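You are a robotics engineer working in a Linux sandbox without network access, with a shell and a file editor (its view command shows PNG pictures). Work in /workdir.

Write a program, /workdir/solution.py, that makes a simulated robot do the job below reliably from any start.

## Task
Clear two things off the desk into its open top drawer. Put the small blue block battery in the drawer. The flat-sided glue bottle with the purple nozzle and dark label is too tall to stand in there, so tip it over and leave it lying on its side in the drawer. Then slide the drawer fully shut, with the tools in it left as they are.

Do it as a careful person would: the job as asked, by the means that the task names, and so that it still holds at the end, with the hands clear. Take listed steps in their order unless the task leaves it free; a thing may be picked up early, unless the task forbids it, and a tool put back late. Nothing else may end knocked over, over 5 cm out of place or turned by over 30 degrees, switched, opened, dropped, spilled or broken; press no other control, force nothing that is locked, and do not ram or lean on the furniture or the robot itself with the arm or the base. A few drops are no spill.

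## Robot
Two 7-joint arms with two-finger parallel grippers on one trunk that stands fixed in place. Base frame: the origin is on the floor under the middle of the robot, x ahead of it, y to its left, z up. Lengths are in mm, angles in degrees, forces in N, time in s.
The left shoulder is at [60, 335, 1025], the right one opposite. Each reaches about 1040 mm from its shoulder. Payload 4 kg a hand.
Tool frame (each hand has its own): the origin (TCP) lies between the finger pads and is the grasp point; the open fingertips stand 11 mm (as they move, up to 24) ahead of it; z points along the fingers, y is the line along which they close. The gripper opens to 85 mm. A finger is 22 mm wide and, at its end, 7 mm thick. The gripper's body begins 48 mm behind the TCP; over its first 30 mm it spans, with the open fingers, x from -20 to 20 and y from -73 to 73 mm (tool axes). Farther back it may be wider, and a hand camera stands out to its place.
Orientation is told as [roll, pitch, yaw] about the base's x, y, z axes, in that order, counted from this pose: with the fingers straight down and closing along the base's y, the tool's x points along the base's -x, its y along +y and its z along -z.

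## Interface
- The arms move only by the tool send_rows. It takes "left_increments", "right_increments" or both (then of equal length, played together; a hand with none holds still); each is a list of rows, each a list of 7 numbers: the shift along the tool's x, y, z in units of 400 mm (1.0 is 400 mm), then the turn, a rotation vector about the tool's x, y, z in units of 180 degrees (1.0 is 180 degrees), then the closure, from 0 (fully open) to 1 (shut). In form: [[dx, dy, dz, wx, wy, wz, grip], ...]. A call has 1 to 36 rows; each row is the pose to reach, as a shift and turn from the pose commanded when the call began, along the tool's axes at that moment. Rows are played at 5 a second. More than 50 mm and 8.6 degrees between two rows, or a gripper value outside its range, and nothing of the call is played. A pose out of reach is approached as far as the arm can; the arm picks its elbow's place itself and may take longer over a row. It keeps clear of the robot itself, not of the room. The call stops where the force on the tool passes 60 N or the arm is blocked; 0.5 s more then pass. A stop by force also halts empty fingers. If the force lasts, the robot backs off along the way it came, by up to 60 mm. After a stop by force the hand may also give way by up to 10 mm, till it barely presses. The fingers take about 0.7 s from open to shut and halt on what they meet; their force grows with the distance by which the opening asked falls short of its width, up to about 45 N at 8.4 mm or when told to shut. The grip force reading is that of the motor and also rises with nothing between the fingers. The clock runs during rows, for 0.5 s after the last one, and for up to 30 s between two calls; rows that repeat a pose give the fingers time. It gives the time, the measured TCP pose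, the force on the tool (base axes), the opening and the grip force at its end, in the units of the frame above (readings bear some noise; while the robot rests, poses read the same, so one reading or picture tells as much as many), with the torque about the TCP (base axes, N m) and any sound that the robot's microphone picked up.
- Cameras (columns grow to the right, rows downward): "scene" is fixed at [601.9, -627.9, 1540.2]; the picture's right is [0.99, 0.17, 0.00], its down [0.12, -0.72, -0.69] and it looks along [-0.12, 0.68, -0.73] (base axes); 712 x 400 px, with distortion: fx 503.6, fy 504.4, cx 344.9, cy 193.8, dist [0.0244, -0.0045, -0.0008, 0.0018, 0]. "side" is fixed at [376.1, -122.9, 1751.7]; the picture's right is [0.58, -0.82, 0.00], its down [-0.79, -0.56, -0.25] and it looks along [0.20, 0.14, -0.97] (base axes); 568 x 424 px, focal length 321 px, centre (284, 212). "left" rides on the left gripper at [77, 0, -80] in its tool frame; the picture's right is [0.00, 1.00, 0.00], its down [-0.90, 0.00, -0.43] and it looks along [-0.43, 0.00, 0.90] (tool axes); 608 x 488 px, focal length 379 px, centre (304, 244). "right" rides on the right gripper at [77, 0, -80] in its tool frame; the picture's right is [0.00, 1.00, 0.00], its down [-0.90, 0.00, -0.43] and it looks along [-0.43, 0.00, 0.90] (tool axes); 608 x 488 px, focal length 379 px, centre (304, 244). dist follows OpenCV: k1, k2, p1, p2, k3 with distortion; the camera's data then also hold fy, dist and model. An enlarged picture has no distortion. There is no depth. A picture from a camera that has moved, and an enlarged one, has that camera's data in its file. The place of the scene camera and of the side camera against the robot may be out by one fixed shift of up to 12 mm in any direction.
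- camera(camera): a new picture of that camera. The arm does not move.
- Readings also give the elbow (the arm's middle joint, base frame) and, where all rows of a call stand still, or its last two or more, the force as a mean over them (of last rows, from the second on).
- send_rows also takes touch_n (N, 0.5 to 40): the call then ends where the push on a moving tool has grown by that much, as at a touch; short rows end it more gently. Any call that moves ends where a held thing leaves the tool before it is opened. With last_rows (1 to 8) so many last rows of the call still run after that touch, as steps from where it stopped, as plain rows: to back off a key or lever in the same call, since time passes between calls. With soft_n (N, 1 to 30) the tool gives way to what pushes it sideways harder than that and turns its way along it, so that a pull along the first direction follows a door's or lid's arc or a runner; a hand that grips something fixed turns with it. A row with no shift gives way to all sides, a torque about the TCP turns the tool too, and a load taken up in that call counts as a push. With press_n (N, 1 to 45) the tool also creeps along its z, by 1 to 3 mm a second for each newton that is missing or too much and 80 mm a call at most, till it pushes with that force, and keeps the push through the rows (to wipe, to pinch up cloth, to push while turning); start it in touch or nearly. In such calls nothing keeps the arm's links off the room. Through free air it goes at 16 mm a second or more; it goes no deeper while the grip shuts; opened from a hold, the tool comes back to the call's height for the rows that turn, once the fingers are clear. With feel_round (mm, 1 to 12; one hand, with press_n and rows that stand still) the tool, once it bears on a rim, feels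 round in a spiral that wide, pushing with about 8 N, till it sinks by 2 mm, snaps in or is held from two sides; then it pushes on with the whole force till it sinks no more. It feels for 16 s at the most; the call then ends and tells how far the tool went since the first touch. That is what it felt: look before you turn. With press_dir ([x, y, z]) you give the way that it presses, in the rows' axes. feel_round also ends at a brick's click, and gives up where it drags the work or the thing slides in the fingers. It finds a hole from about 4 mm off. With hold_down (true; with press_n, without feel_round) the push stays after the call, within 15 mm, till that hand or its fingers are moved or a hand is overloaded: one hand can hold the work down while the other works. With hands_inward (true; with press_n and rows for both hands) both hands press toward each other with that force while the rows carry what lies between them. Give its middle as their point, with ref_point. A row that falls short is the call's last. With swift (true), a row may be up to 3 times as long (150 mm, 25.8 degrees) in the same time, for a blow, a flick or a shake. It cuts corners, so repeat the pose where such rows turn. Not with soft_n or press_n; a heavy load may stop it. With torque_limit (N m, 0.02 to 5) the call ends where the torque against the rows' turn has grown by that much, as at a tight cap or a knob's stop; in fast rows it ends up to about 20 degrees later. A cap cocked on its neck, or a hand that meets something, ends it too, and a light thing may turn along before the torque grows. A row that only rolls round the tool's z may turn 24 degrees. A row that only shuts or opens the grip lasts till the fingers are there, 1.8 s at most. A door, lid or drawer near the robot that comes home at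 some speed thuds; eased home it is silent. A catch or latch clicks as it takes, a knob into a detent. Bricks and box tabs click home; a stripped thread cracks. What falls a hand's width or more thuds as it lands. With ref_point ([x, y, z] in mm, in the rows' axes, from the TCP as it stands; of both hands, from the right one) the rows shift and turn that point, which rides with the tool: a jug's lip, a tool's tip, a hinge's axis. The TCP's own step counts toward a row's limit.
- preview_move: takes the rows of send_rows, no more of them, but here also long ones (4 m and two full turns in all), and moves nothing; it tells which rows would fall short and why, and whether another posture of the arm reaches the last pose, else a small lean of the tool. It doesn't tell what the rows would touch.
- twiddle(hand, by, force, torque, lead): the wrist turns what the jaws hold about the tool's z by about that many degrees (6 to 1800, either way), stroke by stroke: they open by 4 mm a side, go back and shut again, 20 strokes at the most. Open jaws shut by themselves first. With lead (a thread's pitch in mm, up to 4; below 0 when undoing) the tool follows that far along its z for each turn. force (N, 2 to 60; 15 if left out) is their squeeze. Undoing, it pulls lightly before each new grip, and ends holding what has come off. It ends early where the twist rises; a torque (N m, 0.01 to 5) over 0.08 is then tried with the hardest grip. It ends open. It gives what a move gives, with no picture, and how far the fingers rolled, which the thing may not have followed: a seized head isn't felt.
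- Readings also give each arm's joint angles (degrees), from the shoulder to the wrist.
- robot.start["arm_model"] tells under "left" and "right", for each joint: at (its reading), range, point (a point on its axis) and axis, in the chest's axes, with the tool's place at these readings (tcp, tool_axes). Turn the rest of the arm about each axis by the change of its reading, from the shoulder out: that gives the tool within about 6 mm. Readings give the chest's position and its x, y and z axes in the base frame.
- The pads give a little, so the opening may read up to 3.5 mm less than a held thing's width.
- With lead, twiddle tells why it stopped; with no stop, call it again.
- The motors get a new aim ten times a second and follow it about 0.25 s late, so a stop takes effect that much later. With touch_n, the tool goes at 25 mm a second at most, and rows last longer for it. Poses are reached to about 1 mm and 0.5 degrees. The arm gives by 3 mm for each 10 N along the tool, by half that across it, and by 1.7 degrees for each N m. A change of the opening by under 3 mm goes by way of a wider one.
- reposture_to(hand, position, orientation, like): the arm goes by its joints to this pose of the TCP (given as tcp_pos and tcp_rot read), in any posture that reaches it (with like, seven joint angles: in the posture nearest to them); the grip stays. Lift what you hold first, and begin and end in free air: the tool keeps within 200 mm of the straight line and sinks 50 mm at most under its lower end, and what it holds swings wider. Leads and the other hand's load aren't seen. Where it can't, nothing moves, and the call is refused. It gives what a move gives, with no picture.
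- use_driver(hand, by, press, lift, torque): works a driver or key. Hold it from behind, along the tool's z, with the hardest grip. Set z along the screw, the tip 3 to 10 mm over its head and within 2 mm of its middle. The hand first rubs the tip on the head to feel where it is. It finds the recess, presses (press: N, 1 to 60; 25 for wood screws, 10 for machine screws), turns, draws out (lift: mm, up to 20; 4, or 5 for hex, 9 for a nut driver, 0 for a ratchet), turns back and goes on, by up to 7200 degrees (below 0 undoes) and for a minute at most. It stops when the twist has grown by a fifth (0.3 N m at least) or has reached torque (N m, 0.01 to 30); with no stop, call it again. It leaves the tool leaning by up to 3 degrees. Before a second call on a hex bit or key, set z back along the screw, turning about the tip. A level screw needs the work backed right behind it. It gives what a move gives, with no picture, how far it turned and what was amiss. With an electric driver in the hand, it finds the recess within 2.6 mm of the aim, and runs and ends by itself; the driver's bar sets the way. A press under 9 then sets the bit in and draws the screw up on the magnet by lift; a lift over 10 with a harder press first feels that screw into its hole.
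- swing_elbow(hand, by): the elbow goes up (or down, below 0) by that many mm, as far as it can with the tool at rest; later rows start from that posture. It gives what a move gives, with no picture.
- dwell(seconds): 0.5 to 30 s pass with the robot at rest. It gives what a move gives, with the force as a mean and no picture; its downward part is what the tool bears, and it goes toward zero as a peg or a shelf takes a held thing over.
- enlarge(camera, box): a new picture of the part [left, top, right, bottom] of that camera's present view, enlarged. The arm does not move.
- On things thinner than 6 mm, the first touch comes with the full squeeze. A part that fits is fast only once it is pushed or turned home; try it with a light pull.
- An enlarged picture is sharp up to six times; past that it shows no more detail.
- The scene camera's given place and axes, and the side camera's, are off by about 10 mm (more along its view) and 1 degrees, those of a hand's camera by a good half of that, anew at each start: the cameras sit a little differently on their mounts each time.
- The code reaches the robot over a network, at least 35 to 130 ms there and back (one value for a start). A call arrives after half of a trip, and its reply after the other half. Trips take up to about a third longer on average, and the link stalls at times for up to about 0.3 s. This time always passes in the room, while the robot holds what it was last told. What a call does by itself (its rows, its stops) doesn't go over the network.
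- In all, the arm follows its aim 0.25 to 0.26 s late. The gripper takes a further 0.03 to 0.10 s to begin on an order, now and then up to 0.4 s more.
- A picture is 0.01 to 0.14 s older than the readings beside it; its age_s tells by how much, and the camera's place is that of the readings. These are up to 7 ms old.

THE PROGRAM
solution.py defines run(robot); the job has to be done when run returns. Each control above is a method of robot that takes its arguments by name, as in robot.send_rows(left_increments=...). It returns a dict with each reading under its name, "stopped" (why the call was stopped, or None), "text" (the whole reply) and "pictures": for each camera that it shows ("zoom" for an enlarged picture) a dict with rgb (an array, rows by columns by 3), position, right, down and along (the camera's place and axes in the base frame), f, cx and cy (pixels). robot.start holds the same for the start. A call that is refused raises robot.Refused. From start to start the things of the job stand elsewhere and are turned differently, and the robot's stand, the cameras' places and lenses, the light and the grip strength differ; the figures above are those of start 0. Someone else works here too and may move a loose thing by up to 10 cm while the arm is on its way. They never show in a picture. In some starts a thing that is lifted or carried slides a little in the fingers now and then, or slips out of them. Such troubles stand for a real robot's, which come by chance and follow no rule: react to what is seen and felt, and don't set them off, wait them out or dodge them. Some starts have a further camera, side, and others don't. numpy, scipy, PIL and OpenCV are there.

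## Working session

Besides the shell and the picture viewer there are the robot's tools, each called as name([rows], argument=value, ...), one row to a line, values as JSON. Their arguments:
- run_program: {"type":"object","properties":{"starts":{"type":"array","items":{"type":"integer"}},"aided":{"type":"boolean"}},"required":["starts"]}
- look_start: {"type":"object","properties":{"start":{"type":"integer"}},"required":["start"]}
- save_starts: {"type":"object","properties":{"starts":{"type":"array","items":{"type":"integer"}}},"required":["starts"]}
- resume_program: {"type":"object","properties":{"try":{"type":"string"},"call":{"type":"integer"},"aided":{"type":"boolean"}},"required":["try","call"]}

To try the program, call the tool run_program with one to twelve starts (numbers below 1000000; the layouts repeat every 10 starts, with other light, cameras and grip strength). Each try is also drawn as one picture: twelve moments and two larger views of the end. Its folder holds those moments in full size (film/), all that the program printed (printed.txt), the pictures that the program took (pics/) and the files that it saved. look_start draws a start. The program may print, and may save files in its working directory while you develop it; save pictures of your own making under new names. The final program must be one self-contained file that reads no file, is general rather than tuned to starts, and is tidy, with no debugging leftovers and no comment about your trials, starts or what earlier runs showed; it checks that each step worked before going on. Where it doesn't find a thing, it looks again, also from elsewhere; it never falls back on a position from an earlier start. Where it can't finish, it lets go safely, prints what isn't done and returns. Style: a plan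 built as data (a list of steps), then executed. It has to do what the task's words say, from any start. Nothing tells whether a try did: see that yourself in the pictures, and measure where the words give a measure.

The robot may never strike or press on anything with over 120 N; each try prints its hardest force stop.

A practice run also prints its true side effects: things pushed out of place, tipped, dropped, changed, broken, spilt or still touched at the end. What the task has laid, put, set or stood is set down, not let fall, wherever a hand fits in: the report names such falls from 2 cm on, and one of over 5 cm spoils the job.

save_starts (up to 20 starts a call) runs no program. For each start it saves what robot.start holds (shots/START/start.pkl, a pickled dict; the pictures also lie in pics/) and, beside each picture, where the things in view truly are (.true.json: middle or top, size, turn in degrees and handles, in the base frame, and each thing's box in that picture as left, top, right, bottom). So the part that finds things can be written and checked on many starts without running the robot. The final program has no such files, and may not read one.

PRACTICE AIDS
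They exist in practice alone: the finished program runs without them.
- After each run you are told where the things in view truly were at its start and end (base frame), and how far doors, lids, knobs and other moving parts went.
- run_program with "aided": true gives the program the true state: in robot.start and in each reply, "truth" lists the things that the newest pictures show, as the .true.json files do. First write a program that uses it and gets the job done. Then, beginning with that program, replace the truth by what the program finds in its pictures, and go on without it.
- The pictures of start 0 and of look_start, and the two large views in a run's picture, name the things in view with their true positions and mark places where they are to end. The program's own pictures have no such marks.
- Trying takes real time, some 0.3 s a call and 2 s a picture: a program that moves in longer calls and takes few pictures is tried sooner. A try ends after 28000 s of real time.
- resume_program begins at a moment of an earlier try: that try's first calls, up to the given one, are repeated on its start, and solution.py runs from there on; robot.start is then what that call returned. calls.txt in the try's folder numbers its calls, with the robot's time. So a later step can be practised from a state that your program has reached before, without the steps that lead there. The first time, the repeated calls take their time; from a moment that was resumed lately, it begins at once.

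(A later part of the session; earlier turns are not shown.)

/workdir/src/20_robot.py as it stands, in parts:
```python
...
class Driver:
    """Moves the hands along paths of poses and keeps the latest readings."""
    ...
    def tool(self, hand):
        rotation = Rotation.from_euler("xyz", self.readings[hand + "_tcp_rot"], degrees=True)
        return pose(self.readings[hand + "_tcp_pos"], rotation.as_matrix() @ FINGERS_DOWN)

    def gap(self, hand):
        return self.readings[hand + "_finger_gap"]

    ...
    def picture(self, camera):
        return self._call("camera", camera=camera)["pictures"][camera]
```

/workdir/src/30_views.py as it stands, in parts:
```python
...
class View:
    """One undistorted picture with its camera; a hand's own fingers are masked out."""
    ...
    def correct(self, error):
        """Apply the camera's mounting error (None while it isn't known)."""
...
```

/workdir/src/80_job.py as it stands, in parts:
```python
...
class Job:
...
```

```bash
cd /workdir && cat src/50_room.py src/60_look.py
```

```text
# -------------------------------------------------------------------------------------- room

CELL = 2.0
MAP_LOW, MAP_SIZE = np.array([-100.0, -900.0]), (720, 1000)
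FAR = 60.0
NO_CLUTTER = [], np.zeros((0, 3))


def map_cells(points):
    cells = np.clip(((points[..., :2] - MAP_LOW) / CELL + 0.5).astype(int), 0, np.subtract(MAP_SIZE, 1))
    return cells[..., 0] * MAP_SIZE[1] + cells[..., 1]


def distance_map(mask):
    return np.minimum(cv2.distanceTransform(np.uint8(mask == 0), cv2.DIST_L2, 5) * CELL, 1e3)


def fill_hull(mask, cells):
    outline = cv2.convexHull(np.int32(np.clip(cells[:, 1::-1], -1e4, 1e4) * 16))
    return cv2.fillConvexPoly(mask, outline, 1, shift=4)


def prisms(solids):
    """Upright obstacles (distance map, bottom, top) round sets of points."""
    masks = {}
    for points in solids:
        levels = round(points[:, 2].min()), round(points[:, 2].max())
        fill_hull(masks.setdefault(levels, np.zeros(MAP_SIZE, np.uint8)), (points[:, :2] - MAP_LOW) / CELL)
    return [(distance_map(mask), *levels) for levels, mask in masks.items()]


def scattered(points, bottom, top):
    """An upright obstacle over single points."""
    mask = np.zeros(MAP_SIZE, np.uint8)
    mask.flat[map_cells(points)] = 1
    return distance_map(mask), bottom, top


def clearance(obstacles, poses, balls):
    """For each pose, the least distance from the balls (or points) to any obstacle, up to FAR."""
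    radii = balls[:, 3] if balls.shape[1] == 4 else 0
    flat, least = poses.reshape(-1, 4, 4), []
    for chunk in np.array_split(flat, len(flat) // 100 + 1):
        points = carried(chunk, balls[:, :3])
        cells, height = map_cells(points), points[..., 2].astype(np.float32)
        squares = np.full(height.shape, 1e6, np.float32)
        for distance, bottom, top in obstacles:
            beyond = np.maximum(np.maximum(np.float32(bottom) - height, height - np.float32(top)), 0)
            np.minimum(squares, distance.take(cells) ** 2 + beyond ** 2, out=squares)
        least.append((np.sqrt(squares) - radii).min(1, initial=FAR))
    return np.concatenate(least).reshape(poses.shape[:-2])


def lowest(poses, balls):
    """For each pose, the height of the lowest of the balls (or points)."""
    radii = balls[:, 3] if balls.shape[1] == 4 else 0
    return (poses[..., 2, :3] @ balls[:, :3].T - radii).min(-1) + poses[..., 2, 3]


def desk_solids(desk):
    """The desk top, what stands at its back, the chest under it and the robot's stand."""
    boxes = [((0, DESK_END, -DESK_THICKNESS), (800, 1400, 0)),
             ((DESK_WORK_DEPTH, DESK_END, 0), (800, 1400, 450)),
             ((PANEL_SHUT + 18, -210, -700), (800, 210, DRAWER_FLOOR - 20)),
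             ((PANEL_SHUT + 18, -210, -700), (800, -DRAWER_OUTSIDE, -DESK_THICKNESS)),
             ((PANEL_SHUT + 18, DRAWER_OUTSIDE, -700), (800, 210, -DESK_THICKNESS))]
    return [carried(desk, corners(*box)) for box in boxes] + [corners(*ROBOT_STAND)]


def drawer_solids(drawer):
    inner, outer = DRAWER_INSIDE, DRAWER_OUTSIDE
    boxes = [PANEL, HANDLE,
             ((18, -outer, -170), (DRAWER_BACK, outer, DRAWER_FLOOR)),
             ((18, inner, -170), (DRAWER_BACK, outer, DRAWER_RIM)),
             ((18, -outer, -170), (DRAWER_BACK, -inner, DRAWER_RIM)),
             ((18, -outer, -170), (DRAWER_FRONT, outer, DRAWER_RIM))]
    return [carried(drawer, corners(*box)) for box in boxes]


@dataclass
class Surface:
    """A level rectangle on which things may rest."""
    frame: np.ndarray
    low: tuple
    high: tuple

    @property
    def level(self):
        return self.frame[2, 3]

    def holds(self, point, margin=0):
        local = carried(inverse(self.frame), point[None])[0, :2]
        return bool(np.all((local > np.add(self.low, margin)) & (local < np.subtract(self.high, margin))))

    def points(self, spacing):
        xs, ys = (np.arange(low, high, spacing) for low, high in zip(self.low, self.high))
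        return carried(self.frame, grid(xs, ys, [0])).reshape(len(xs), len(ys), 3)

    def hidden(self, eye, solids):
        """Which of its map cells lie behind the solids, seen from the eye."""
        mask = np.zeros(self.points(CELL).shape[:2], np.uint8)
        eye = carried(inverse(self.frame), eye[None])[0]
        for points in solids:
            points = carried(inverse(self.frame), points)
            if 10 < points[:, 2].max() < eye[2] - 10:
                stretch = eye[2] / (eye[2] - np.maximum(points[:, 2:], 0))
                fill_hull(mask, ((eye + (points - eye) * stretch)[:, :2] - self.low) / CELL)
        return cv2.dilate(mask, np.ones((7, 7), np.uint8)) > 0


def flattened(view, surface, solids):
    """The view over the surface's cells: its fine detail, where it shows, and where it isn't plain."""
    colours, shows = view.sample(surface.points(CELL))
    shows &= ~surface.hidden(view.eye, solids)
    if shows.sum() < 500:
        return 0 * colours, shows & False, shows & False
    colours = colours[tuple(ndimage.distance_transform_edt(~shows, None, False, True))]
    colours -= np.median(colours[shows], 0)
    shade = np.uint8(np.clip(128 + 80 * colours[..., DARK], 0, 255))
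    odd = (colours[..., DARK] > 0.7) | (np.linalg.norm(colours[..., :DARK], axis=-1) > 0.33)
    odd |= cv2.subtract(shade, np.minimum(cv2.medianBlur(shade, 21), cv2.medianBlur(shade, 45) + 3)) > 12
    for thin, contrast in ((cv2.MORPH_BLACKHAT, 25), (cv2.MORPH_TOPHAT, 14)):
        odd |= cv2.morphologyEx(shade, thin, np.ones((11, 11), np.uint8)) > contrast
    odd = cv2.morphologyEx(np.uint8(odd), cv2.MORPH_CLOSE, np.ones((5, 5), np.uint8)) > 0
    return (colours - cv2.GaussianBlur(colours, (0, 0), 1.5)) * shows[..., None], shows, odd & shows


def clutter(views, surface, solids):
    """What lies on the surface: as obstacles, and as the points that aren't known to be bare.

    A patch is what looks odd in every view; its height is that at which the views agree on it.
    """
    points = surface.points(CELL)
    details, shows, odd = (np.array(part) for part in zip(*(flattened(v, surface, solids) for v in views)))
    bare = (shows & ~odd).any(0)
    patches, count = ndimage.label(ndimage.binary_opening(odd.any(0) & ~bare, np.ones((2, 2))))
    around = ndimage.maximum_filter(patches, 3)
    cells, levels, agreement = np.argwhere(around), np.arange(0, 81, 4), []
    for level in levels:
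        seen = []
        for view, detail in zip(views, details):
            eye = carried(inverse(surface.frame), view.eye[None])[0]
            foot = (eye[:2] - surface.low) / CELL
            behind = np.rint(foot + (cells - foot) * eye[2] / (eye[2] - level)).astype(int)
            seen.append(detail[tuple(np.clip(behind, 0, np.subtract(bare.shape, 1)).T)])
        products = (np.sum(seen, 0) ** 2 - np.sum(np.square(seen), 0)).sum(1)
        agreement.append(np.bincount(around[tuple(cells.T)], products, count + 1))
    agreement = np.array(agreement)
    heights = np.max(levels[:, None] * (agreement > 0.6 * agreement.max(0)), 0)
    distinct = (agreement.max(0) > 4)[patches] & (patches > 0)
    tops = np.array([0, 24, 40, 75])[np.digitize(heights, (6, 22, 38))][patches] * distinct
    obstacles = [scattered(points[tops == top], surface.level, surface.level + top) for top in np.unique(tops)[1:]]
    return obstacles, points[distinct | ~shows.any(0)]


class Room:
    """What is known of the furniture, of what lies on it and of the two things."""

    def __init__(self, things):
        self.things = things
        self.desk = self.drawer = None
        self.desk_clutter = self.drawer_clutter = NO_CLUTTER

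    def forget_contents(self):
        """What is in the drawer goes along with it, and is in the hand's way no longer."""
        self.drawer_clutter = NO_CLUTTER
        for thing in self.things:
            thing.pose = None

    @property
    def opening(self):
        return PANEL_SHUT - (inverse(self.desk) @ self.drawer)[0, 3]

    def drawer_at(self, openings):
        return self.desk @ pose((PANEL_SHUT - np.asarray(openings, float))[..., None] * X)

    @property
    def desk_top(self):
        return Surface(self.desk, (6, DESK_END + 6), (DESK_WORK_DEPTH, DESK_WORK_WIDTH))

    @property
    def drawer_floor(self):
        """As much of it as lies in the open."""
        return Surface(raised(self.drawer, DRAWER_FLOOR), (DRAWER_FRONT + 6, 6 - DRAWER_INSIDE),
                       (max(self.opening - PANEL_SHUT, 60), DRAWER_INSIDE - 6))

    def surface_under(self, frame):
        return self.desk_top if frame[2, 3] > self.desk[2, 3] else self.drawer_floor

    def thing_solids(self, without=None):
        return [carried(thing.pose, thing.surface) for thing in self.things
                if thing is not without and thing.pose is not None]

    def obstacles(self, without=None):
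        if self.desk is None:
            return prisms([corners(*ROBOT_STAND)])
        return (prisms(desk_solids(self.desk) + drawer_solids(self.drawer) + self.thing_solids(without))
                + self.desk_clutter[0] + self.drawer_clutter[0])

# ------------------------------------------------------------------------------------ seeing

HIGH = 290.0


def viewpoints(target, distances, tilts=(5, 20, 35, 50)):
    """Tool poses from which the hand camera looks at the target."""
    distance, tilt, side, roll = grid(distances, tilts, range(0, 360, 30), range(0, 360, 30)).T
    camera = pose(target) @ yawed(side) @ turn((180 - tilt)[:, None] * Y) @ yawed(roll - side)
    camera = camera @ pose(-distance[:, None] * Z) @ turn(-5 * X)
    return camera @ inverse(CAMERA_MOUNT)


def find_desk(views, rough):
    """The desk and drawer frames and how well the drawer's outline fits, searched from scratch."""
    edge, front = desk_edge_outline(), drawer_outline()
    yaw, distance = grid(np.arange(-80, 81, 2.5), np.arange(300, 1000, 12)).T
    lines = yawed(yaw) @ pose(np.c_[distance, 0 * yaw - 150, 0 * yaw + DESK_HEIGHT])
    line = lines[edge.score(lines, views, 14).argmax()]
    fronts = line @ pose(grid(np.arange(-370, -100, 10), np.arange(-700, 800, 12), [0]))
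    drawer = fronts[front.score(fronts, views, 7).argmax()]
    drawer, _ = front.fitted(drawer, views, (6, 15, 0, 0, 0, 2), drawer[:3, :3])
    drawer, quality = front.fitted(drawer, views, (2, 3, 0 if rough else 3, 0, 0, 0.4), drawer[:3, :3])
    edges = drawer @ pose(grid(np.arange(80, 380, 2), [0], [0]))
    desk = edges[edge.score(edges, views, 6 if rough else 3).argmax()]
    desk, _ = edge.fitted(desk, views, (2, 0, 0, 0, 0, 0), desk[:3, :3])
    return desk, drawer, quality

def certainty(thing, frame, views):
    """How well the views bear out the thing at this pose, by its outline and its colour."""
    steps, seen, whole = sum(thing.outline.evidence(frame[None], view, 1.5) for view in views)[:, 0]
    samples = [view.sample(carried(frame, thing.core)) for view in views]
    coloured = np.concatenate([colours[shows, thing.colour] > 0.12 for colours, shows in samples])
    fill = coloured.sum() / max(len(coloured), 1)
    return steps / max(seen, whole * min(0.6, 1.5 / len(views)), 1) * min(1, fill / 0.55)


def locate(thing, views, surfaces):
    """The pose in which the thing, resting on one of the surfaces, best fits the views; its certainty."""
    guesses = []
    for view in views:
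        for (pixel, area), surface, rest in itertools.product(
                view.blobs(thing.colour, 0.14), surfaces, thing.rests):
            landmark = carried(rest, thing.core).mean(0)
            spot = view.at_level(pixel, surface.level + landmark[2])
            size = np.sqrt(area) * np.linalg.norm(spot - view.eye) / view.focal[0]
            if 12 < size < 60 and surface.holds(spot, -30):
                guesses.append(pose(spot) @ yawed(np.arange(0, 360, 18)) @ pose(-landmark) @ rest)
    if not guesses:
        return None, 0.0
    scores = np.array([thing.outline.score(turned, views, 4) for turned in guesses])
    starts = []
    for k in np.argsort(-scores.max(1))[:5]:
        guess = guesses[k][scores[k].argmax()]
        if not any(np.less(apart(guess, other), (8, 20)).all() for other in starts):
            starts.append(guess)
    starts = [thing.outline.fitted(guess, views, (5, 5, 0, 0, 0, 14), rounds=4)[0] for guess in starts]
    rough = max(starts, key=lambda guess: certainty(thing, guess, views))
    found, _ = max((thing.outline.fitted(rough @ half, views, (1.5, 1.5, 0, 0, 0, 6), rounds=5)
                    for half in yawed([0, 180])), key=lambda fit: fit[1])
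    return found, certainty(thing, found, views)
```

```bash
cd /workdir && cat src/70_plan.py
```

```text
# ---------------------------------------------------------------------------------- planning

LEAST_ROOM, LEAST_SLACK = 4.0, 6.0
APPROACH = 110.0
ROOMY = 42.0
STANDOFF = 14.0
SPARE_TO_TAKE, SPARE_TO_LEAVE = 24.0, 12.0


def opened(width, spare):
    return min(OPEN, width + spare)


def cost_of(margin, least):
    """Grows as a margin shrinks, and is infinite under the least that will do."""
    return np.where(margin >= least, 100 / np.maximum(margin, least), np.inf)


def room_over(level, obstacles, poses, balls):
    """The clearance from whatever stands higher than a surface at this level."""
    return clearance([obstacle for obstacle in obstacles if obstacle[2] > level + 1], poses, balls)


def stance_costs(arms, obstacles, level, frames, grasps, widths, spare, most=9000):
    """For each hand, grasp and pose of a thing: the cost of the hand standing there."""
    tools = frames[None] @ grasps[:, None]
    costs = np.full((len(HANDS),) + tools.shape[:2], np.inf)
    for width in np.unique(widths):
        balls = hand_balls(opened(width, spare))
        which = tuple(np.nonzero((widths == width)[:, None] & (tools[..., 2, 2] < 0.01)))
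        which = tuple(np.random.default_rng(0).permutation(np.transpose(which))[:3 * most].T)
        height = np.minimum(lowest(tools[which], balls), lowest(tools[which], hand_balls(width))) - level
        reach = np.array([cost_of(arms[hand].slack(tools[which]), LEAST_SLACK) for hand in HANDS])
        keep = np.flatnonzero((height > 2.5) & np.isfinite(reach).any(0))[:most]
        which = which[0][keep], which[1][keep]
        room = room_over(level, obstacles, tools[which], balls)
        costs[:, which[0], which[1]] = reach[:, keep] + cost_of(room, LEAST_ROOM) + 15 / height[keep]
    return costs


def free_spots(thing, rests, surface, taken, spacing, yaw_step, least, most):
    """Poses in which the thing may rest on the surface clear of what is taken, and their costs."""
    blocked = np.ones(MAP_SIZE, np.uint8)
    outline = carried(surface.frame, grid(*zip(np.subtract(surface.low, 6), np.add(surface.high, 6)), [0]))
    blocked -= fill_hull(np.zeros(MAP_SIZE, np.uint8), (outline[:, :2] - MAP_LOW) / CELL)
    blocked.flat[map_cells(taken)] = 1
    distance = distance_map(blocked)
    spots = surface.points(spacing).reshape(-1, 3)
    spots = spots[distance.take(map_cells(spots)) > least + 8]
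    frames, rooms = [], []
    for rest, yaw in itertools.product(rests, range(0, 360, yaw_step)):
        turned = pose(rotation=surface.frame[:3, :3]) @ yawed(yaw) @ rest
        room = distance.take(map_cells(spots[:, None] + carried(turned, thing.surface))).min(1, initial=FAR)
        best = np.argsort(-room, kind="stable")[:min(most, np.count_nonzero(room >= least))]
        frames.append(pose(spots[best]) @ turned)
        rooms.append(room[best])
    return np.concatenate(frames), cost_of(np.concatenate(rooms), least)


def filled(solid, margin):
    """Map points that cover the solid's footprint and a margin round it."""
    mask = fill_hull(np.zeros(MAP_SIZE, np.uint8), (solid[:, :2] - MAP_LOW) / CELL)
    cells = np.argwhere(distance_map(mask) <= margin)
    return np.c_[cells * CELL + MAP_LOW, np.zeros(len(cells))]


@dataclass
class Transfer:
    """One way of taking a thing and setting it down."""
    hand: str
    grasp: np.ndarray
    width: float
    goal: np.ndarray
    route: list              # tool poses from where it is lifted to right over its goal


class Planner:
    """Chooses hand, grasp, resting place and route for one thing, in the room as it is now."""

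    def __init__(self, room, arms, thing):
        self.room, self.arms, self.thing = room, arms, thing
        self.obstacles = room.obstacles(without=thing)

    def drawer_spots(self, thing=None):
        """Places in the drawer that leave room for the things which are to follow."""
        room, thing = self.room, thing or self.thing
        floor = room.drawer_floor
        taken = [room.drawer_clutter[1]] + [filled(solid, 0) for solid in room.thing_solids(thing)]
        for later in room.things[room.things.index(thing) + 1:]:
            frames, costs = self.drawer_spots(later)
            taken += [filled(carried(frames[k], later.surface), 20) for k in np.argsort(costs)[:100:10]]
        if thing is room.things[-1]:
            return free_spots(thing, thing.stowed, floor, np.vstack(taken), 4, 6, LEAST_ROOM, 40)
        return free_spots(thing, thing.stowed, floor, np.vstack(taken), 10, 30, 2 * LEAST_ROOM, 60)

    def desk_spots(self):
        """Places on the desk, well away from the other things."""
        room = self.room
        front = Surface(room.desk, (25, DESK_END + 30), (260, 560))
        taken = [room.desk_clutter[1]] + [filled(solid, 90) for solid in room.thing_solids(self.thing)]
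        return free_spots(self.thing, self.thing.rests, front, np.vstack(taken), 25, 20, 12, 200)

    def stances(self, frames, grasps, widths, spare):
        level = self.room.surface_under(frames[0]).level if len(frames) else 0
        return stance_costs(self.arms, self.obstacles, level, frames, grasps, widths, spare)

    def ways(self, first, last, lift):
        """Lines of four points in the desk frame that stay over the desk and the drawer, shortest first."""
        gates = [(50, 100), (15, 120), (-10, 140), (40, 20), (40, -60)] if first[0] > 0 > last[0] else []
        ways = [(first, via, gate, last) for gate in gates or [(first + 2 * last) / 3]
                for via in [(first + gate) / 2, *grid(range(60, 300, 70), range(0, 400, 90))[:99 * (first[0] > 0)]]]
        ways = np.array(ways)
        lengths = np.linalg.norm(np.diff(ways, axis=1), axis=2).sum(1) - 2 * np.minimum(ways[:, 2, 0], 40)
        points = np.linspace(ways[:, :-1], ways[:, 1:], 8, endpoint=False, axis=2).reshape(len(ways), -1, 2)
        points = carried(self.room.desk, np.dstack([points, lift + 20 + 0 * points[..., 0]]))
        room = clearance(self.obstacles, pose(points), np.zeros((1, 3))) if lift < 150 else 0 * points[..., 0] + FAR
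        keep = room[:, 4:-6].min(1) >= min(FAR, lift + 20) - 1
        return ways[keep][np.argsort(lengths[keep])]

    def route(self, hand, start, grasp, width, goal, in_hand):
        """Tool poses that carry the thing low over the desk and the drawer, to right over its goal."""
        desk, arm = self.room.desk, self.arms[hand]
        load = carried(inverse(grasp), self.thing.surface)
        balls = np.vstack([hand_balls(width), np.c_[load, np.zeros(len(load))]])
        first, last = carried(inverse(desk), np.array([start[:3, 3], goal[:3, 3]]))[:, :2]
        level = desk[2, 3] + (0 if max(first[0], last[0]) > 0 else DRAWER_RIM)
        steps = np.linspace(0, 3, 10)
        turns = [between(start, goal, np.interp(steps, (0, 2, 3), (0, share, 1))) for share in (0.5, 0.85, 0.15)]

        def along(way, frames, lift):
            places = np.transpose([np.interp(steps, range(4), side) for side in way.T] + [0 * steps])
            tools = pose(carried(desk, places), frames[:, :3, :3]) @ grasp
            tools[:, 2, 3] += level + lift - lowest(tools, balls)
            return tools

        def suits_arm(tools):
            return in_hand or arm.postures([start @ grasp, *tools, goal @ grasp])[0][0] > 5

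        for lift in (20, 45, 90, 200):
            ways = self.ways(first, last, lift)[:25]
            for way, frames in itertools.product(ways, [t for t in turns if len(ways) and suits_arm(along(ways[0], t, lift))]):
                tools = along(way, frames, lift)
                if (arm.slack(tools).min() > LEAST_SLACK and clearance(self.obstacles, tools, balls).min() > 12
                        and clearance(self.obstacles, densified(tools, 12, 8), balls).min() > 12 and suits_arm(tools)):
                    return list(tools)
        return None

    def is_free(self, hand, frame, grasp, width, spare, top):
        """Whether the open hand can come and go at the thing, and the thing pass straight up to top."""
        tool, level = frame @ grasp, self.room.surface_under(frame).level
        coming, rising = densified([tool, backed(tool, APPROACH)]), densified([tool, top])
        return (self.arms[hand].slack(np.concatenate([coming, rising])).min() > LEAST_SLACK
                and room_over(level, self.obstacles, coming, hand_balls(opened(width, spare))).min() >= LEAST_ROOM
                and room_over(level, self.obstacles, rising, hand_balls(width)).min() >= LEAST_ROOM)

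    def _transfers(self, costs, start, grasps, widths, goals, in_hand=False):
        """The transfers that prove free all along, cheapest first."""
        costs = costs + apart(start, goals)[1] / 60
        tried = set()
        for index in np.argsort(costs, axis=None)[:np.isfinite(costs).sum()]:
            side, k, spot = np.unravel_index(index, costs.shape)
            hand, grasp, width, goal = HANDS[side], grasps[k], widths[k], goals[spot]
            kind = side, k, *np.round(2 * goal[:3, :3].ravel()), *np.round(goal[:2, 3] / 40)
            if kind in tried:
                continue
            tried.add(kind)
            if len(tried) > 60:
                return
            ends = [start @ grasp, goal @ grasp]
            if not (in_hand or self.arms[hand].postures([backed(ends[0], APPROACH), *ends])[0][0] > 8):
                continue
            route = self.route(hand, start, grasp, width, goal, in_hand)
            if (route and self.is_free(hand, goal, grasp, width, SPARE_TO_LEAVE, route[-1])
                    and (in_hand or self.is_free(hand, start, grasp, width, SPARE_TO_TAKE, route[0]))):
                if DEBUG: print('   plan',hand,'cost %.1f'%costs.flat[index],'tried',len(tried),'w',width,'grasp',np.round(grasp[:3,3]),np.round(grasp[:3,2],2),'cam',np.round(grasp[2,0],1),'goal',np.round((inverse(self.room.desk)@goal)[:3,3]),np.round((inverse(self.room.drawer)@goal)[:3,2],2),'tilt %.0f->%.0f'%tuple(np.degrees(np.arccos(-0.99999*(f@grasp)[2,2])) for f in (start,goal)),'room %.1f %.1f'%tuple(room_over(self.room.surface_under(f).level,self.obstacles,(f@grasp)[None],hand_balls(opened(width,sp)))[0] for f,sp in((start,24),(goal,12))),'slack %.0f %.0f'%tuple(self.arms[hand].slack(f@grasp) for f in (start,goal)),'turn %.0f'%apart(start,goal)[1])
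                yield Transfer(hand, grasp, width, goal, route)

    def _takings(self):
        """The grasps by which the thing can be taken where it is: (costs, grasps, widths)."""
        thing = self.thing
        costs = self.stances(thing.pose[None], thing.grasps, thing.widths, SPARE_TO_TAKE)
        usable = np.isfinite(costs).any((0, 2))
        return (costs + thing.drawbacks[:, None])[:, usable], thing.grasps[usable], thing.widths[usable]

    def into_drawer(self, dearest=np.inf):
        taking, grasps, widths = self._takings()
        goals, goal_costs = self.drawer_spots()
        costs = taking + self.stances(goals, grasps, widths, SPARE_TO_LEAVE) + goal_costs
        yield from self._transfers(np.where(costs < dearest, costs, np.inf), self.thing.pose, grasps, widths, goals)

    def aside(self, dearest=np.inf):
        """Transfers to places on the desk from which the thing is easily taken to the drawer."""
        thing = self.thing
        taking, grasps, widths = self._takings()
        if not len(grasps):
            return
        goals, goal_costs = self.drawer_spots()
        onward = self.stances(goals, thing.grasps, thing.widths, SPARE_TO_LEAVE) + goal_costs
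        onward = onward.min(2, initial=np.inf) + thing.drawbacks
        best = np.argsort(onward.min(0))[:12]
        spots, spot_costs = self.desk_spots()
        again = self.stances(spots, thing.grasps[best], thing.widths[best], SPARE_TO_TAKE)
        onward = (again + onward[:, best, None]).min((0, 1))
        spots, spot_costs = spots[onward < dearest], (spot_costs + onward)[onward < dearest]
        spot_costs += apart(thing.pose, spots)[0] / 200
        costs = taking + self.stances(spots, grasps, widths, SPARE_TO_LEAVE) + spot_costs
        yield from self._transfers(costs, thing.pose, grasps, widths, spots)

    def transfers(self):
        """A roomy way straight into the drawer is best; else the thing is first set down handier."""
        return itertools.chain(self.into_drawer(ROOMY), self.aside(ROOMY - 5), self.into_drawer(), self.aside())

    def deliveries(self, hand, tool, grasp, width, spots):
        """Ways to set down what the hand already holds, on one of the spots."""
        goals, goal_costs = spots
        costs = self.stances(goals, grasp[None], np.array([width]), SPARE_TO_LEAVE) + goal_costs
        costs[1 - HANDS.index(hand)] = np.inf
        return self._transfers(costs, tool @ inverse(grasp), grasp[None], [width], goals, True)


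def stroke(room, arms, opening):
    """How shut fingertips best move the drawer toward this opening.

    Returns the hand, its pose in the drawer's frame as it bears on the panel, and how far it gets.
    """
    balls, pulling = hand_balls(0.0), opening > room.opening
    tips = balls[balls[:, 2] > 20, :3]
    if pulling:
        options = [((PANEL[1][0], y, PANEL[1][2] - 16), (0, lean, -1))
                   for y, lean in grid((0, -60, 60, -110, 110), (0, -0.3, 0.3))]
    else:
        options = [((0, y, z), (np.sin(pitch), lean * np.sin(pitch), -np.cos(pitch)))
                   for y, z, pitch, lean in grid((0, -80, 80, -160, 160), (-55, -150),
                                                 np.radians([12, 30, 45, 60, 75]), (0, -0.4, 0.4))]
    away = X if pulling else -X
    contacts = np.array([backed(facing(point, way, side * X), tip_reach(0))
                         for (point, way), side in itertools.product(options, (-1, 1))])
    contacts[:, 0, 3] -= away[0] * ((carried(contacts, tips) - options[0][0]) @ away).min(1)
    entries = room.drawer @ pose(STANDOFF * away) @ contacts
    obstacles = room.obstacles()
    free = clearance(obstacles, np.array([backed(entries, by) for by in (0, 25, 50, 80)]), balls).min(0)
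    contacts = contacts[free > 8]
    openings = np.linspace(room.opening, opening, int(abs(opening - room.opening) / 25) + 2)
    tools = room.drawer_at(openings)[:, None] @ contacts
    fixed = prisms(desk_solids(room.desk) + room.thing_solids())
    free = np.minimum(clearance(fixed, tools, balls), 30)
    best = []
    for hand in HANDS:
        margin = np.minimum.accumulate(np.minimum(free, arms[hand].slack(tools) / 2))
        for contact, margins, path in zip(contacts, margin.T, tools.swapaxes(0, 1)):
            count = np.count_nonzero(margins > 12)
            if count > 1:
                drawback = abs(contact[1, 3]) / 40 + 10 * abs(contact[1, 2]) - margins[count - 1] / 2
                best.append((-count, drawback, hand, contact, openings[count - 1], path[[0, count - 1]]))
    for _, _, hand, contact, reached, path in sorted(best, key=lambda item: item[:2]):
        if arms[hand].postures(path)[0][0] > 15:
            return hand, contact, reached
    raise Setback("no hand can get at the drawer")
```

```bash
cd /workdir && cat src/80_job.py dev_tail.py build.sh dev.py
```

```text
# --------------------------------------------------------------------------------------- job

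SURE = 0.33
WORKING_OPENING = FULL_TRAVEL - 8


@dataclass
class Hold:
    """A thing in a hand, and the way it is going."""
    thing: Thing
    transfer: Transfer


class Job:
    def __init__(self, robot):
        self.driver = Driver(robot)
        self.arms = self.driver.arms
        self.battery, self.bottle = block_battery(), glue_bottle()
        self.room = Room([self.battery, self.bottle])
        self.errors = dict.fromkeys(HANDS)
        self.views = [View(picture, camera if camera in HANDS else None)
                      for camera, picture in robot.start["pictures"].items()]
        self.hold = None

    # Moving an empty hand

    def over(self, hand, frame, height=HIGH, spare=40):
        return self.arms[hand].drawn_in(at_height(frame, max(frame[2, 3], DESK_HEIGHT + height)), spare)

    def way_up(self, hand):
        """The roomiest way from where the hand is to above everything on the desk."""
        start = self.driver.tool(hand)
        if start[2, 3] > DESK_HEIGHT + HIGH - 5:
            return []
        out = pose(-100 * self.room.desk[:3, 0]) @ start if self.room.desk is not None else start
        ways = [[step, self.over(hand, step)] for step in
                (start, backed(start, 50), backed(start, APPROACH), raised(start, 90), out)]
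        obstacles, balls = self.room.obstacles(), hand_balls(self.driver.asked_gap[hand])

        def tightness(way):
            poses = densified([start, *way], 10)
            if self.arms[hand].slack(poses[-1]) < 0:
                return np.inf
            return round(np.sum(1 / (1 + clearance(obstacles, poses, balls).clip(0, 35)) - 1 / 36), 2)

        return min(ways, key=tightness)

    def travel(self, hand, path):
        """Bring the empty hand to the path's first pose, which is high up, ready to follow the rest."""
        driver = self.driver
        way = self.way_up(hand)
        if way:
            driver.follow(hand, way, 150)
        if not driver.can_follow(hand, path):
            high = self.over(hand, path[0], HIGH + 70, 110)
            for _, like in self.arms[hand].postures([high, *path])[:2]:
                driver.move(hand, [self.over(hand, driver.tool(hand), HIGH + 70, 110)])
                driver.reposture(hand, high, like)
                if driver.can_follow(hand, path):
                    break
            else:
                return False
        driver.follow(hand, path[:1])
        return True

    def park(self, hand):
        side = self.arms[hand].side
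        spot = pose((380, 480 * side, 1100)) @ yawed(50 * side) @ pose(rotation=FINGERS_DOWN)
        if apart(self.driver.tool(hand), spot)[0] > 20 and not self.travel(hand, [spot]):
            raise Setback(f"the {hand} arm can't be drawn back")

    def make_way_for(self, hand):
        self.park(HANDS[1 - HANDS.index(hand)])

    # Looking

    def snap(self, hand):
        view = View(self.driver.picture(hand), hand, self.driver.gap(hand))
        view.correct(self.errors[hand])
        return view

    def look(self, target, count, hand=None, tilts=(5, 20, 35)):
        """Views of the target from different sides, by the given hand or else the handier one."""
        options = viewpoints(target, (380, 460, 540, 620), tilts)
        options = options[np.abs(options[:, 2, 3] - DESK_HEIGHT - HIGH - 60) < 60]
        options = options[clearance(self.room.obstacles(), options, hand_balls(OPEN)) >= FAR]
        usable = {h: options[self.arms[h].slack(options) > 50] for h in ([hand] if hand else HANDS)}
        hand = max(usable, key=lambda h: len(usable[h]) / (300 + np.linalg.norm(self.driver.tool(h)[:3, 3] - target)))
        options, views = usable[hand], []
        self.make_way_for(hand)
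        sides = unit((options @ CAMERA_MOUNT)[:, :3, 3] - target)
        costs = 0.5 * np.linalg.norm((options @ CAMERA_MOUNT)[:, :3, 3] - target, axis=1)
        for _ in range(min(count, len(options))):
            shift, spin = apart(self.driver.tool(hand), options)
            order = np.argsort(costs + shift + 3 * spin)[:40]
            chosen = next((k for k in order if self.arms[hand].postures([self.driver.tool(hand), options[k]])[0][0] > 5), order[0])
            if self.travel(hand, [options[chosen]]):
                if self.driver.asked_gap[hand] < OPEN - 5:
                    self.driver.set_gap(hand, OPEN)
                views.append(self.snap(hand))
            costs += 25 * np.maximum(0, 35 - np.degrees(np.arccos(np.clip(sides @ sides[chosen], -1, 1))))
        return views

    def find(self, thing):
        """Look for the thing where it was last, and then all over the desk and the drawer."""
        room = self.room
        places = [*carried(room.desk, np.array([(120, 300, 30), (120, -20, 30), (150, 560, 30)])),
                  carried(room.drawer, np.array([(150, 0, DRAWER_FLOOR)]))[0]]
        if thing.pose is not None:
            places.insert(0, thing.pose[:3, 3])
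        for place in places:
            views = self.look(place, 2)
            found, sure = locate(thing, views, (room.desk_top, room.drawer_floor))
            if sure > 0.2 and (sure < SURE + 0.1 or np.linalg.norm(found[:3, 3] - place) > 150):
                views += self.look(found[:3, 3], 2)
                found, sure = locate(thing, views, (room.desk_top, room.drawer_floor))
            if sure > SURE:
                thing.pose = found
                return
        raise Setback(f"the {thing.name} is nowhere to be seen")

    def confirm(self, hand, thing, views):
        """Check by a new picture that the things are where they were; refines the thing's pose."""
        view = self.snap(hand)
        for other in {thing, self.bottle}:
            if view.sample(carried(other.pose, other.core))[1].mean() < 0.8:
                continue
            found, _ = other.outline.fitted(other.pose, [view], (3, 3, 0, 0, 0, 4))
            sure, shift = certainty(other, found, [view]), apart(other.pose, found)[0]
            if DEBUG: print('   confirm',other.name,'sure %.2f'%sure,np.round(apart(other.pose,found),1))
            if sure < 0.22 or shift > 8:
                self.find(other)
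                raise Setback(f"the {other.name} has been moved")
        views.append(view)

    # The steps of the plan

    def survey(self):
        """Find the furniture and the two things; the hand cameras are calibrated on the way."""
        room = self.room
        room.desk = None
        desk, drawer, _ = find_desk(self.views, rough=True)
        desk_middle, drawer_middle = carried(desk, np.array([(130, 320, 30)]))[0], carried(drawer, np.array([(130, 0, -100)]))[0]
        fresh = self.look(drawer_middle, 3, "right") + self.look(drawer_middle, 2, "left") + self.look(desk_middle, 3, "left")
        self.views = [view for view in self.views if view.hand] + fresh
        self.errors, doubts = mounting_errors(self.views)
        for view in self.views:
            view.correct(self.errors[view.hand])
        desk, drawer, quality = find_desk(self.views, rough=False)
        if DEBUG: print('   survey',np.round(list(doubts.values()),2),round(quality,2),desk[:3,3],drawer[:3,3])
        if max(doubts.values()) > 1.0 or quality < 0.45:
            raise Setback("the pictures don't show the drawer well enough")
        room.desk, room.drawer = desk, drawer
        for thing in room.things:
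            thing.pose, sure = locate(thing, fresh, [room.desk_top])
            if sure < SURE:
                thing.pose = None
                self.find(thing)
            if DEBUG: print('   found',thing.name,round(sure,2),thing.pose[:3,3])
        room.desk_clutter = clutter(fresh, room.desk_top, room.thing_solids())

    def slide(self, opening):
        """One stroke that moves the drawer toward the opening.  Returns whether it met a stop."""
        room, driver = self.room, self.driver
        hand, contact, reached = stroke(room, self.arms, opening)
        away = pose(np.sign(opening - room.opening) * STANDOFF * X)
        entry, end = room.drawer @ away @ contact, room.drawer_at(reached) @ contact
        if DEBUG: print('   stroke',hand,'%.0f->%.0f'%(room.opening,reached),np.round(contact[:3,3]),np.round(contact[:3,2],2),np.round(contact[:3,0],2))
        self.make_way_for(hand)
        if not self.travel(hand, [self.over(hand, backed(entry, 80)), backed(entry, 80), entry, end]):
            raise Setback("the hand can't follow the drawer")
        driver.set_gap(hand, 0.0)
        driver.follow(hand, [backed(entry, 80)], 150)
        driver.follow(hand, [entry], 100, touch_n=8)
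        stopped = driver.move(hand, [room.drawer @ contact], 20, touch_n=20)
        stopped = stopped or driver.move(hand, [room.drawer_at(reached + 15 * (reached < 1)) @ contact], 80, touch_n=20)
        if DEBUG: print('   force',driver.rest(hand),stopped)
        if reached < 1 and not stopped:
            stopped = driver.move(hand, [room.drawer_at(-10) @ contact], 8, touch_n=10)
        tool = driver.tool(hand)
        room.drawer = room.drawer_at(PANEL_SHUT + contact[0, 3] - (inverse(room.desk) @ tool)[0, 3])
        if DEBUG: print('   now',round(room.opening,1),stopped,driver.readings[hand+'_wrist_force'])
        leaving = pose(room.desk[:3, :3] @ away[:3, 3]) @ tool
        driver.follow(hand, [leaving], 50)
        driver.follow(hand, [backed(leaving, 80)], 150)
        return bool(stopped)

    def widen(self):
        """Draw the drawer further out, since the hand doesn't fit beside the desk's edge otherwise."""
        room = self.room
        if room.opening < WORKING_OPENING - 15:
            self.slide(WORKING_OPENING)
        views = self.look(carried(room.drawer, np.array([(190, 0, DRAWER_FLOOR)]))[0], 4, tilts=(5, 20))
        drawer, quality = drawer_outline().fitted(room.drawer, views, (6, 0, 0, 0, 0, 0), room.desk[:3, :3])
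        if DEBUG: print('   drawer',round(quality,2),apart(room.drawer,drawer)[0])
        if quality < 0.35:
            guesses = room.drawer_at(np.arange(60, FULL_TRAVEL + 10, 2))
            drawer = guesses[drawer_outline().score(guesses, views, 2).argmax()]
        room.drawer = drawer
        if quality < 0.35 or room.opening < WORKING_OPENING - 15:
            raise Setback("the drawer hasn't come out far enough")
        room.drawer_clutter = clutter(views, room.drawer_floor, desk_solids(room.desk)[:1] + drawer_solids(room.drawer))

    def is_stowed(self, thing):
        points = carried(inverse(self.room.drawer) @ thing.pose, thing.surface)
        inside = np.abs(points[:, 1]).max() < DRAWER_INSIDE + 5 and points[:, 0].min() > DRAWER_FRONT - 5
        return inside and points[:, 2].max() < DRAWER_RIM

    def stow(self, thing):
        """Bring the thing into the drawer, by way of handier places on the desk if need be."""
        for _ in range(4):
            if self.is_stowed(thing):
                return
            later = self.room.things[self.room.things.index(thing) + 1:]
            if not (self.take(thing, Planner(self.room, self.arms, thing).transfers())
                    or any(self.take(other, Planner(self.room, self.arms, other).aside()) for other in later)):
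                self.find(thing)
                raise Setback(f"no hand can take the {thing.name} where it is")
            self.deliver()
        if not self.is_stowed(thing):
            raise Setback(f"the {thing.name} is still not in the drawer")

    def take(self, thing, transfers):
        """Grip the thing for the first of the transfers that the arm can do.  False if there's none."""
        driver = self.driver
        for transfer in itertools.islice(transfers, 5):
            hand, tool, end = transfer.hand, thing.pose @ transfer.grasp, transfer.goal @ transfer.grasp
            hover = backed(tool, APPROACH)
            self.make_way_for(hand)
            if self.travel(hand, [self.over(hand, hover), hover, tool, *transfer.route[::3], end, backed(end, APPROACH)]):
                break
        else:
            return False
        driver.set_gap(hand, opened(transfer.width, SPARE_TO_TAKE))
        views = []
        self.confirm(hand, thing, views)
        for distance in (APPROACH, 50):
            driver.follow(hand, [backed(tool, distance)], 120)
            self.confirm(hand, thing, views)
        found, _ = thing.outline.fitted(thing.pose, views, (1.5, 1.5, 0, 0, 0, 2))
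        if DEBUG: print('   refined',np.round(thing.pose[:3,3],1),np.round(found[:3,3],1),np.round(apart(found,thing.pose),1))
        thing.pose = found
        driver.follow(hand, [backed(found @ transfer.grasp, 25), found @ transfer.grasp], 60, touch_n=5)
        gap = driver.set_gap(hand, transfer.width - thing.squeeze)
        if DEBUG: print('   gap',gap,driver.readings[hand+'_finger_force'],driver.readings[hand+'_wrist_force'])
        if abs(gap - transfer.width) > 5:
            driver.set_gap(hand, opened(transfer.width, SPARE_TO_TAKE))
            self.find(thing)
            raise Setback(f"the fingers missed the {thing.name}")
        self.hold = Hold(thing, transfer)
        return True

    def seen_grasp(self):
        """The tool's pose in the held thing's frame, as the hand's camera sees it now."""
        thing, transfer = self.hold.thing, self.hold.transfer
        view, tool = self.snap(transfer.hand), self.driver.tool(transfer.hand)
        found, _ = thing.outline.fitted(tool @ inverse(transfer.grasp), [view], (4, 0, 4, 0, 5, 0), tool[:3, :3])
        if DEBUG: print('   in hand sure %.2f'%certainty(thing,found,[view]),np.round(np.r_[difference(inverse(transfer.grasp),inverse(tool)@found)],1),self.driver.gap(transfer.hand))
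        return inverse(found) @ tool

    def deliver(self):
        """Carry the held thing to its goal, set it down by touch and see that it rests there."""
        driver, thing, transfer = self.driver, self.hold.thing, self.hold.transfer
        hand = transfer.hand
        driver.follow(hand, transfer.route[:1], 80)
        self.seen_grasp()
        driver.follow(hand, transfer.route[1:], 130)
        self.seen_grasp()
        end = transfer.goal @ transfer.grasp
        if driver.tool(hand)[2, 3] > end[2, 3] + 60:
            driver.follow(hand, [raised(end, 45)], 80)
            self.seen_grasp()
        stopped = driver.move(hand, [raised(end, 8)], 60, touch_n=4) or driver.move(hand, [raised(end, -10)], 10, touch_n=3)
        if DEBUG: print('   set down',stopped,np.round(driver.tool(hand)[:3,3]-end[:3,3],1),driver.readings[hand+'_wrist_force'])
        thing.pose = driver.tool(hand) @ inverse(transfer.grasp)
        driver.set_gap(hand, opened(transfer.width, SPARE_TO_LEAVE))
        self.hold = None
        driver.follow(hand, [backed(driver.tool(hand), APPROACH)], 80)
        thing.pose = transfer.goal
        self.find(thing)
        if DEBUG: print('   rests',np.round(thing.pose[:3,3],1),np.round(apart(transfer.goal,thing.pose),1))

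    def recover(self):
        """After a setback: nothing stays in a hand, and what may have moved is looked for again."""
        if self.hold:
            thing, transfer = self.hold.thing, self.hold.transfer
            if DEBUG: print('   recover gap',self.driver.gap(transfer.hand),self.driver.tool(transfer.hand)[:3,3])
            thing.pose = self.driver.tool(transfer.hand) @ inverse(transfer.grasp)
            self.hold = None
            self.find(thing)

    def shut(self):
        self.room.forget_contents()
        for _ in range(4):
            if self.slide(0.0):
                break
        if abs(self.room.opening) > 5:
            raise Setback(f"the drawer stopped {self.room.opening:.0f} mm short")

    def withdraw(self):
        for hand in HANDS:
            self.park(hand)


def run(robot):
    job = Job(robot)
    plan = [("find the drawer and the two things", job.survey, (), 3),
            ("draw the drawer out and map its floor", job.widen, (), 3),
            ("put the battery in the drawer", job.stow, (job.battery,), 8),
            ("lay the glue bottle in the drawer", job.stow, (job.bottle,), 8),
            ("slide the drawer shut", job.shut, (), 2),
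            ("take the hands clear", job.withdraw, (), 2)]
    for number, (title, action, arguments, tries) in enumerate(plan):
        for attempt in range(tries):
            try:
                if attempt:
                    job.recover()
                action(*arguments)
                break
            except Setback as setback:
                print(f"{title}: {setback}")
        else:
            print("Not done:", "; ".join(step[0] for step in plan[number:]))
            return
    print("Done.")


DEBUG = True
np.set_printoptions(precision=1, suppress=True, linewidth=200)
import pickle as _pk
_rec = []
_snap = Job.snap
def _snap2(self, hand):
    import sys
    pic = self.driver.picture(hand)
    view = View(pic, hand, self.driver.gap(hand)); view.correct(self.errors[hand])
    _rec.append(dict(pic=dict(pic), hand=hand, gap=self.driver.gap(hand), tag=sys._getframe(1).f_code.co_name, tool=self.driver.tool(hand), t=self.driver.readings['t'],
                     poses=[t.pose for t in self.room.things], hold=self.hold and (self.hold.thing.name, self.hold.transfer.grasp), desk=self.room.desk, drawer=self.room.drawer))
    _state['job'] = self
    return view
_state = {}
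Job.snap = _snap2
_run = run
def run(robot):
    try: _run(robot)
    finally:
        j = _state.get('job')
        _pk.dump(dict(rec=_rec, errors=j and j.errors, taken=j and (j.room.desk_clutter[1].astype('f4'), j.room.drawer_clutter[1].astype('f4'))), open('rec.pkl', 'wb'))
cd /workdir; cat src/[0-9]*.py dev_tail.py > solution.py; python -m pyflakes solution.py 2>/dev/null; python -c "import solution"
import glob,pickle,json,time,sys,os
_src=''.join(open(f).read() for f in sorted(glob.glob('/workdir/src/[0-9]*.py')))
DEBUG=True
exec(compile(_src,'all','exec'))
np.set_printoptions(precision=1,suppress=True,linewidth=200)
def truth(s):
    T={}
    for f in glob.glob(f'/workdir/shots/{s%10}/pics/*.true.json'):
        for t in json.load(open(f))['things']: T[t['name']]=t
    f=T['top desk drawer floor']; F=pose(f['top'])@yawed(f['yaw']+90)
    out={'desk':F@pose((50,0,156)),'drawer':F@pose((-210,0,156))}
    for n,k in(('battery','block battery'),('bottle','glue bottle')): out[n]=pose(T[k]['centre'])@yawed(T[k]['yaw'])
    return out
def start(s): return pickle.load(open(f'/workdir/shots/{s}/start.pkl','rb'))
def startviews(s): return [View(p,c if c in HANDS else None) for c,p in start(s)['pictures'].items()]
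```

```bash
cd /workdir && sed -i 's/if DEBUG: print(/if DEBUG: note(/' src/*.py && cat > dev_tail.py <<'EOF'


DEBUG = True
np.set_printoptions(precision=1, suppress=True, linewidth=200)
import pickle as _pk, sys as _sys, builtins as _b, time as _time
_rec = []
_state = {'n': 0}
def note(*a):
    with open('log.txt', 'a') as f: _b.print('[%d]' % _state['n'], *a, file=f)
def print(*a):
    _b.print('[%d]' % _state['n'], str(a[0])[:150], *a[1:]); note('PRINT', *a)
_call0 = Driver._call
def _call1(self, control, **k):
    try:
        r = _call0(self, control, **k)
    except Setback as e:
        note('REFUSED', control, e); raise
    _state['n'] += 1
    f = _sys._getframe(1); names = []
    while f and len(names) < 4:
        names.append(f.f_code.co_name); f = f.f_back
    with open('replies.txt', 'a') as o: _b.print('[%d]' % _state['n'], control, '<'.join(names), {a: (b if 'incre' not in a else len(b)) for a, b in k.items()}, '\n   ', r.get('text', '').replace('\n', ' | '), file=o)
    return r
Driver._call = _call1
def _snap2(self, hand):
    pic = self.driver.picture(hand)
    view = View(pic, hand, self.driver.gap(hand)); view.correct(self.errors[hand])
    _rec.append(dict(pic=dict(pic), hand=hand, gap=self.driver.gap(hand), tag=_sys._getframe(1).f_code.co_name, tool=self.driver.tool(hand), t=self.driver.readings['t'], n=_state['n'],
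                     poses=[t.pose for t in self.room.things], hold=self.hold and (self.hold.thing.name, self.hold.transfer.grasp), desk=self.room.desk, drawer=self.room.drawer))
    _state['job'] = self
    return view
Job.snap = _snap2
_run = run
def run(robot):
    _state['n'] = 0; _rec.clear(); t0 = _time.process_time()
    try: _run(robot)
    finally:
        j = _state.get('job')
        note('cpu', round(_time.process_time() - t0), 't', j and j.driver.readings['t'])
        _pk.dump(dict(rec=_rec, errors=j and j.errors, taken=j and (j.room.desk_clutter[1].astype('f4'), j.room.drawer_clutter[1].astype('f4'))), open('rec.pkl', 'wb'))
EOF
sed -i 's/^DEBUG=True/DEBUG=True\nnote=print/' dev.py; sh build.sh; cat inhand.py sheet.py; df -h . | tail -1; du -sh runs/006*
```

```text
from t2 import *
def load(run):
    D=pickle.load(open(f'runs/{run}/rec.pkl','rb')); V=[]
    for x in D['rec']:
        v=View(x['pic'],x['hand'],x['gap']); v.correct(D['errors'][x['hand']]); v.x=x; v.tag=x['tag']; V.append(v)
    return V,D
TH={'battery':block_battery(),'glue bottle':glue_bottle()}
def draw(v,outline,P,im,col=(0,255,0)):
    eye=(inverse(P)@np.r_[v.eye,1])[:3]
    f,s=(np.sum(n*(eye-outline.middle),1)>0 for n in(outline.first,outline.second))
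    for m in v.project(carried(P,outline.middle[f!=s])):
        if np.abs(m).max()<3000: cv2.circle(im,(int(round(m[0])),int(round(m[1]))),2,col,-1)
if __name__=='__main__':
    V,D=load(sys.argv[1]); ims=[]
    for v in V:
        if v.x['hold']:
            im=v.rgb[...,::-1].copy(); n,g=v.x['hold']; draw(v,TH[n].outline,v.x['tool']@inverse(g),im); im[~v.open]=im[~v.open]//2+60; ims.append(im)
    sheet(ims,'viz/s.png',3,400)
import sys,cv2,numpy as np
def sheet(ims,out,cols=3,h=None):
    ims=[cv2.imread(i) if isinstance(i,str) else i for i in ims]
    if h: ims=[cv2.resize(i,(int(i.shape[1]*h/i.shape[0]),h),interpolation=cv2.INTER_AREA if h<i.shape[0] else cv2.INTER_CUBIC) for i in ims]
    H=max(i.shape[0] for i in ims); W=max(i.shape[1] for i in ims)
    ims=[np.pad(i,((0,H-i.shape[0]),(0,W-i.shape[1]),(0,0))) for i in ims]
    while len(ims)%cols: ims.append(np.zeros_like(ims[0]))
    cv2.imwrite(out,np.vstack([np.hstack(ims[i:i+cols]) for i in range(0,len(ims),cols)]))
if __name__=='__main__': sheet(sys.argv[4:],sys.argv[1],int(sys.argv[2]),int(sys.argv[3]))
/dev/vda        252G  1.8G   80G   3% /
50M	runs/006_start0
```

run_program(starts=[1,2,3])

```text
start 1: the program ran to its end; ended at 349 s after 171 calls; force stops 0; side effects: none; picture: runs/007_start1/film.png
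truly, at the start (base frame, mm): block battery middle [864.0, 205.0, 774.0], turned -78.0 degrees; top desk drawer floor top [640.0, -120.0, 594.0], turned -90.0 degrees; glue bottle middle [784.0, 188.0, 837.0], turned 144.0 degrees; top desk drawer middle [643.0, -120.0, 621.0], slid to 300.0 (shut 0.0, open 380.0); insulating tape middle [510.0, 0.0, 603.0], turned -90.0 degrees; tape measure middle [505.0, -230.0, 627.0], turned -82.0 degrees
truly, at the end (base frame, mm): block battery middle [783.0, -162.0, 618.0], turned 150.0 degrees; glue bottle middle [915.0, -48.0, 615.0], turned 6.0 degrees; top desk drawer middle [891.0, -120.0, 621.0], slid to 52.1 (shut 0.0, open 380.0); microfibre cloth middle [842.0, -182.0, 753.0]
truly, parts that move: top desk drawer slides from 0 (shut) to 380 (open) mm: 300 at the start, 52.1 to 369.9 on the way, 52.1 at the end; tester slider slides from 0 (shut) to 14 (open) mm: -0 at the start, -0 to -0 on the way, -0 at the end; sprung jaw slides from 0 (shut) to 3 (open) mm: -0 at the start, -0 to -0 on the way, -0 at the end; middle desk drawer slides from 0 (shut) to 380 (open) mm: 0 at the start, 0 to 0 on the way, 0 at the end
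[167] slide the drawer shut: the robot refused reposture_to: it found no way there; nothing moved
[169] slide the drawer shut: the robot refused reposture_to: it found no way there; nothing moved
[169] Not done: slide the drawer shut; take the hands clear

start 2: the program ran to its end; ended at 337 s after 169 calls; force stops 0; side effects: none; picture: runs/007_start2/film.png
truly, at the start (base frame, mm): block battery middle [896.0, 196.0, 774.0], turned -12.0 degrees; top desk drawer floor top [640.0, -120.0, 594.0], turned -90.0 degrees; glue bottle middle [875.0, 284.0, 837.0], turned 23.0 degrees; top desk drawer middle [643.0, -120.0, 621.0], slid to 300.0 (shut 0.0, open 380.0); tape measure middle [505.0, -230.0, 627.0], turned -82.0 degrees; microfibre cloth middle [842.0, -182.0, 753.0]
truly, at the end (base frame, mm): block battery middle [934.0, -253.0, 618.0], turned -60.0 degrees; glue bottle middle [968.0, -48.0, 615.0], turned 6.0 degrees; top desk drawer middle [943.0, -120.0, 621.0], slid to -0.0 (shut 0.0, open 380.0)
truly, parts that move: top desk drawer slides from 0 (shut) to 380 (open) mm: 300 at the start, -0 to 369.6 on the way, -0 at the end; tester slider slides from 0 (shut) to 14 (open) mm: -0 at the start, -0 to -0 on the way, -0 at the end; sprung jaw slides from 0 (shut) to 3 (open) mm: -0 at the start, -0 to -0 on the way, -0 at the end; connector lever seven turns from 0 (shut) to 16 (open) degrees: -0 at the start, -0 to -0 on the way, -0 at the end; connector lever five turns from 0 (shut) to 16 (open) degrees: -0 at the start, -0 to -0 on the way, -0 at the end; connector lever eight turns from 0 (shut) to 16 (open) degrees: -0 at the start, -0 to -0 on the way, -0 at the end; connector lever six turns from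 0 (shut) to 16 (open) degrees: -0 at the start, -0 to -0 on the way, -0 at the end; middle desk drawer slides from 0 (shut) to 380 (open) mm: 0 at the start, 0 to 0 on the way, 0 at the end
[169] Done.

start 3: the program ran to its end; ended at 354 s after 154 calls; force stops 0; side effects: none; picture: runs/007_start3/film.png
truly, at the start (base frame, mm): block battery middle [904.0, 222.0, 774.0], turned -88.0 degrees; top desk drawer floor top [640.0, -120.0, 594.0], turned -90.0 degrees; glue bottle middle [776.0, 130.0, 837.0], turned 137.0 degrees; top desk drawer middle [643.0, -120.0, 621.0], slid to 300.0 (shut 0.0, open 380.0); insulating tape middle [510.0, 0.0, 603.0], turned -90.0 degrees; tape measure middle [505.0, -230.0, 627.0], turned -82.0 degrees
truly, at the end (base frame, mm): block battery middle [824.0, -150.0, 618.0], turned 150.0 degrees; glue bottle middle [977.0, -48.0, 615.0], turned -18.0 degrees; top desk drawer middle [943.0, -120.0, 621.0], slid to -0.0 (shut 0.0, open 380.0)
truly, parts that move: top desk drawer slides from 0 (shut) to 380 (open) mm: 300 at the start, -0 to 373 on the way, -0 at the end; tester slider slides from 0 (shut) to 14 (open) mm: -0 at the start, -0 to -0 on the way, -0 at the end; sprung jaw slides from 0 (shut) to 3 (open) mm: -0 at the start, -0 to -0 on the way, -0 at the end; middle desk drawer slides from 0 (shut) to 380 (open) mm: 0 at the start, 0 to 0 on the way, 0 at the end
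[154] Done.
```

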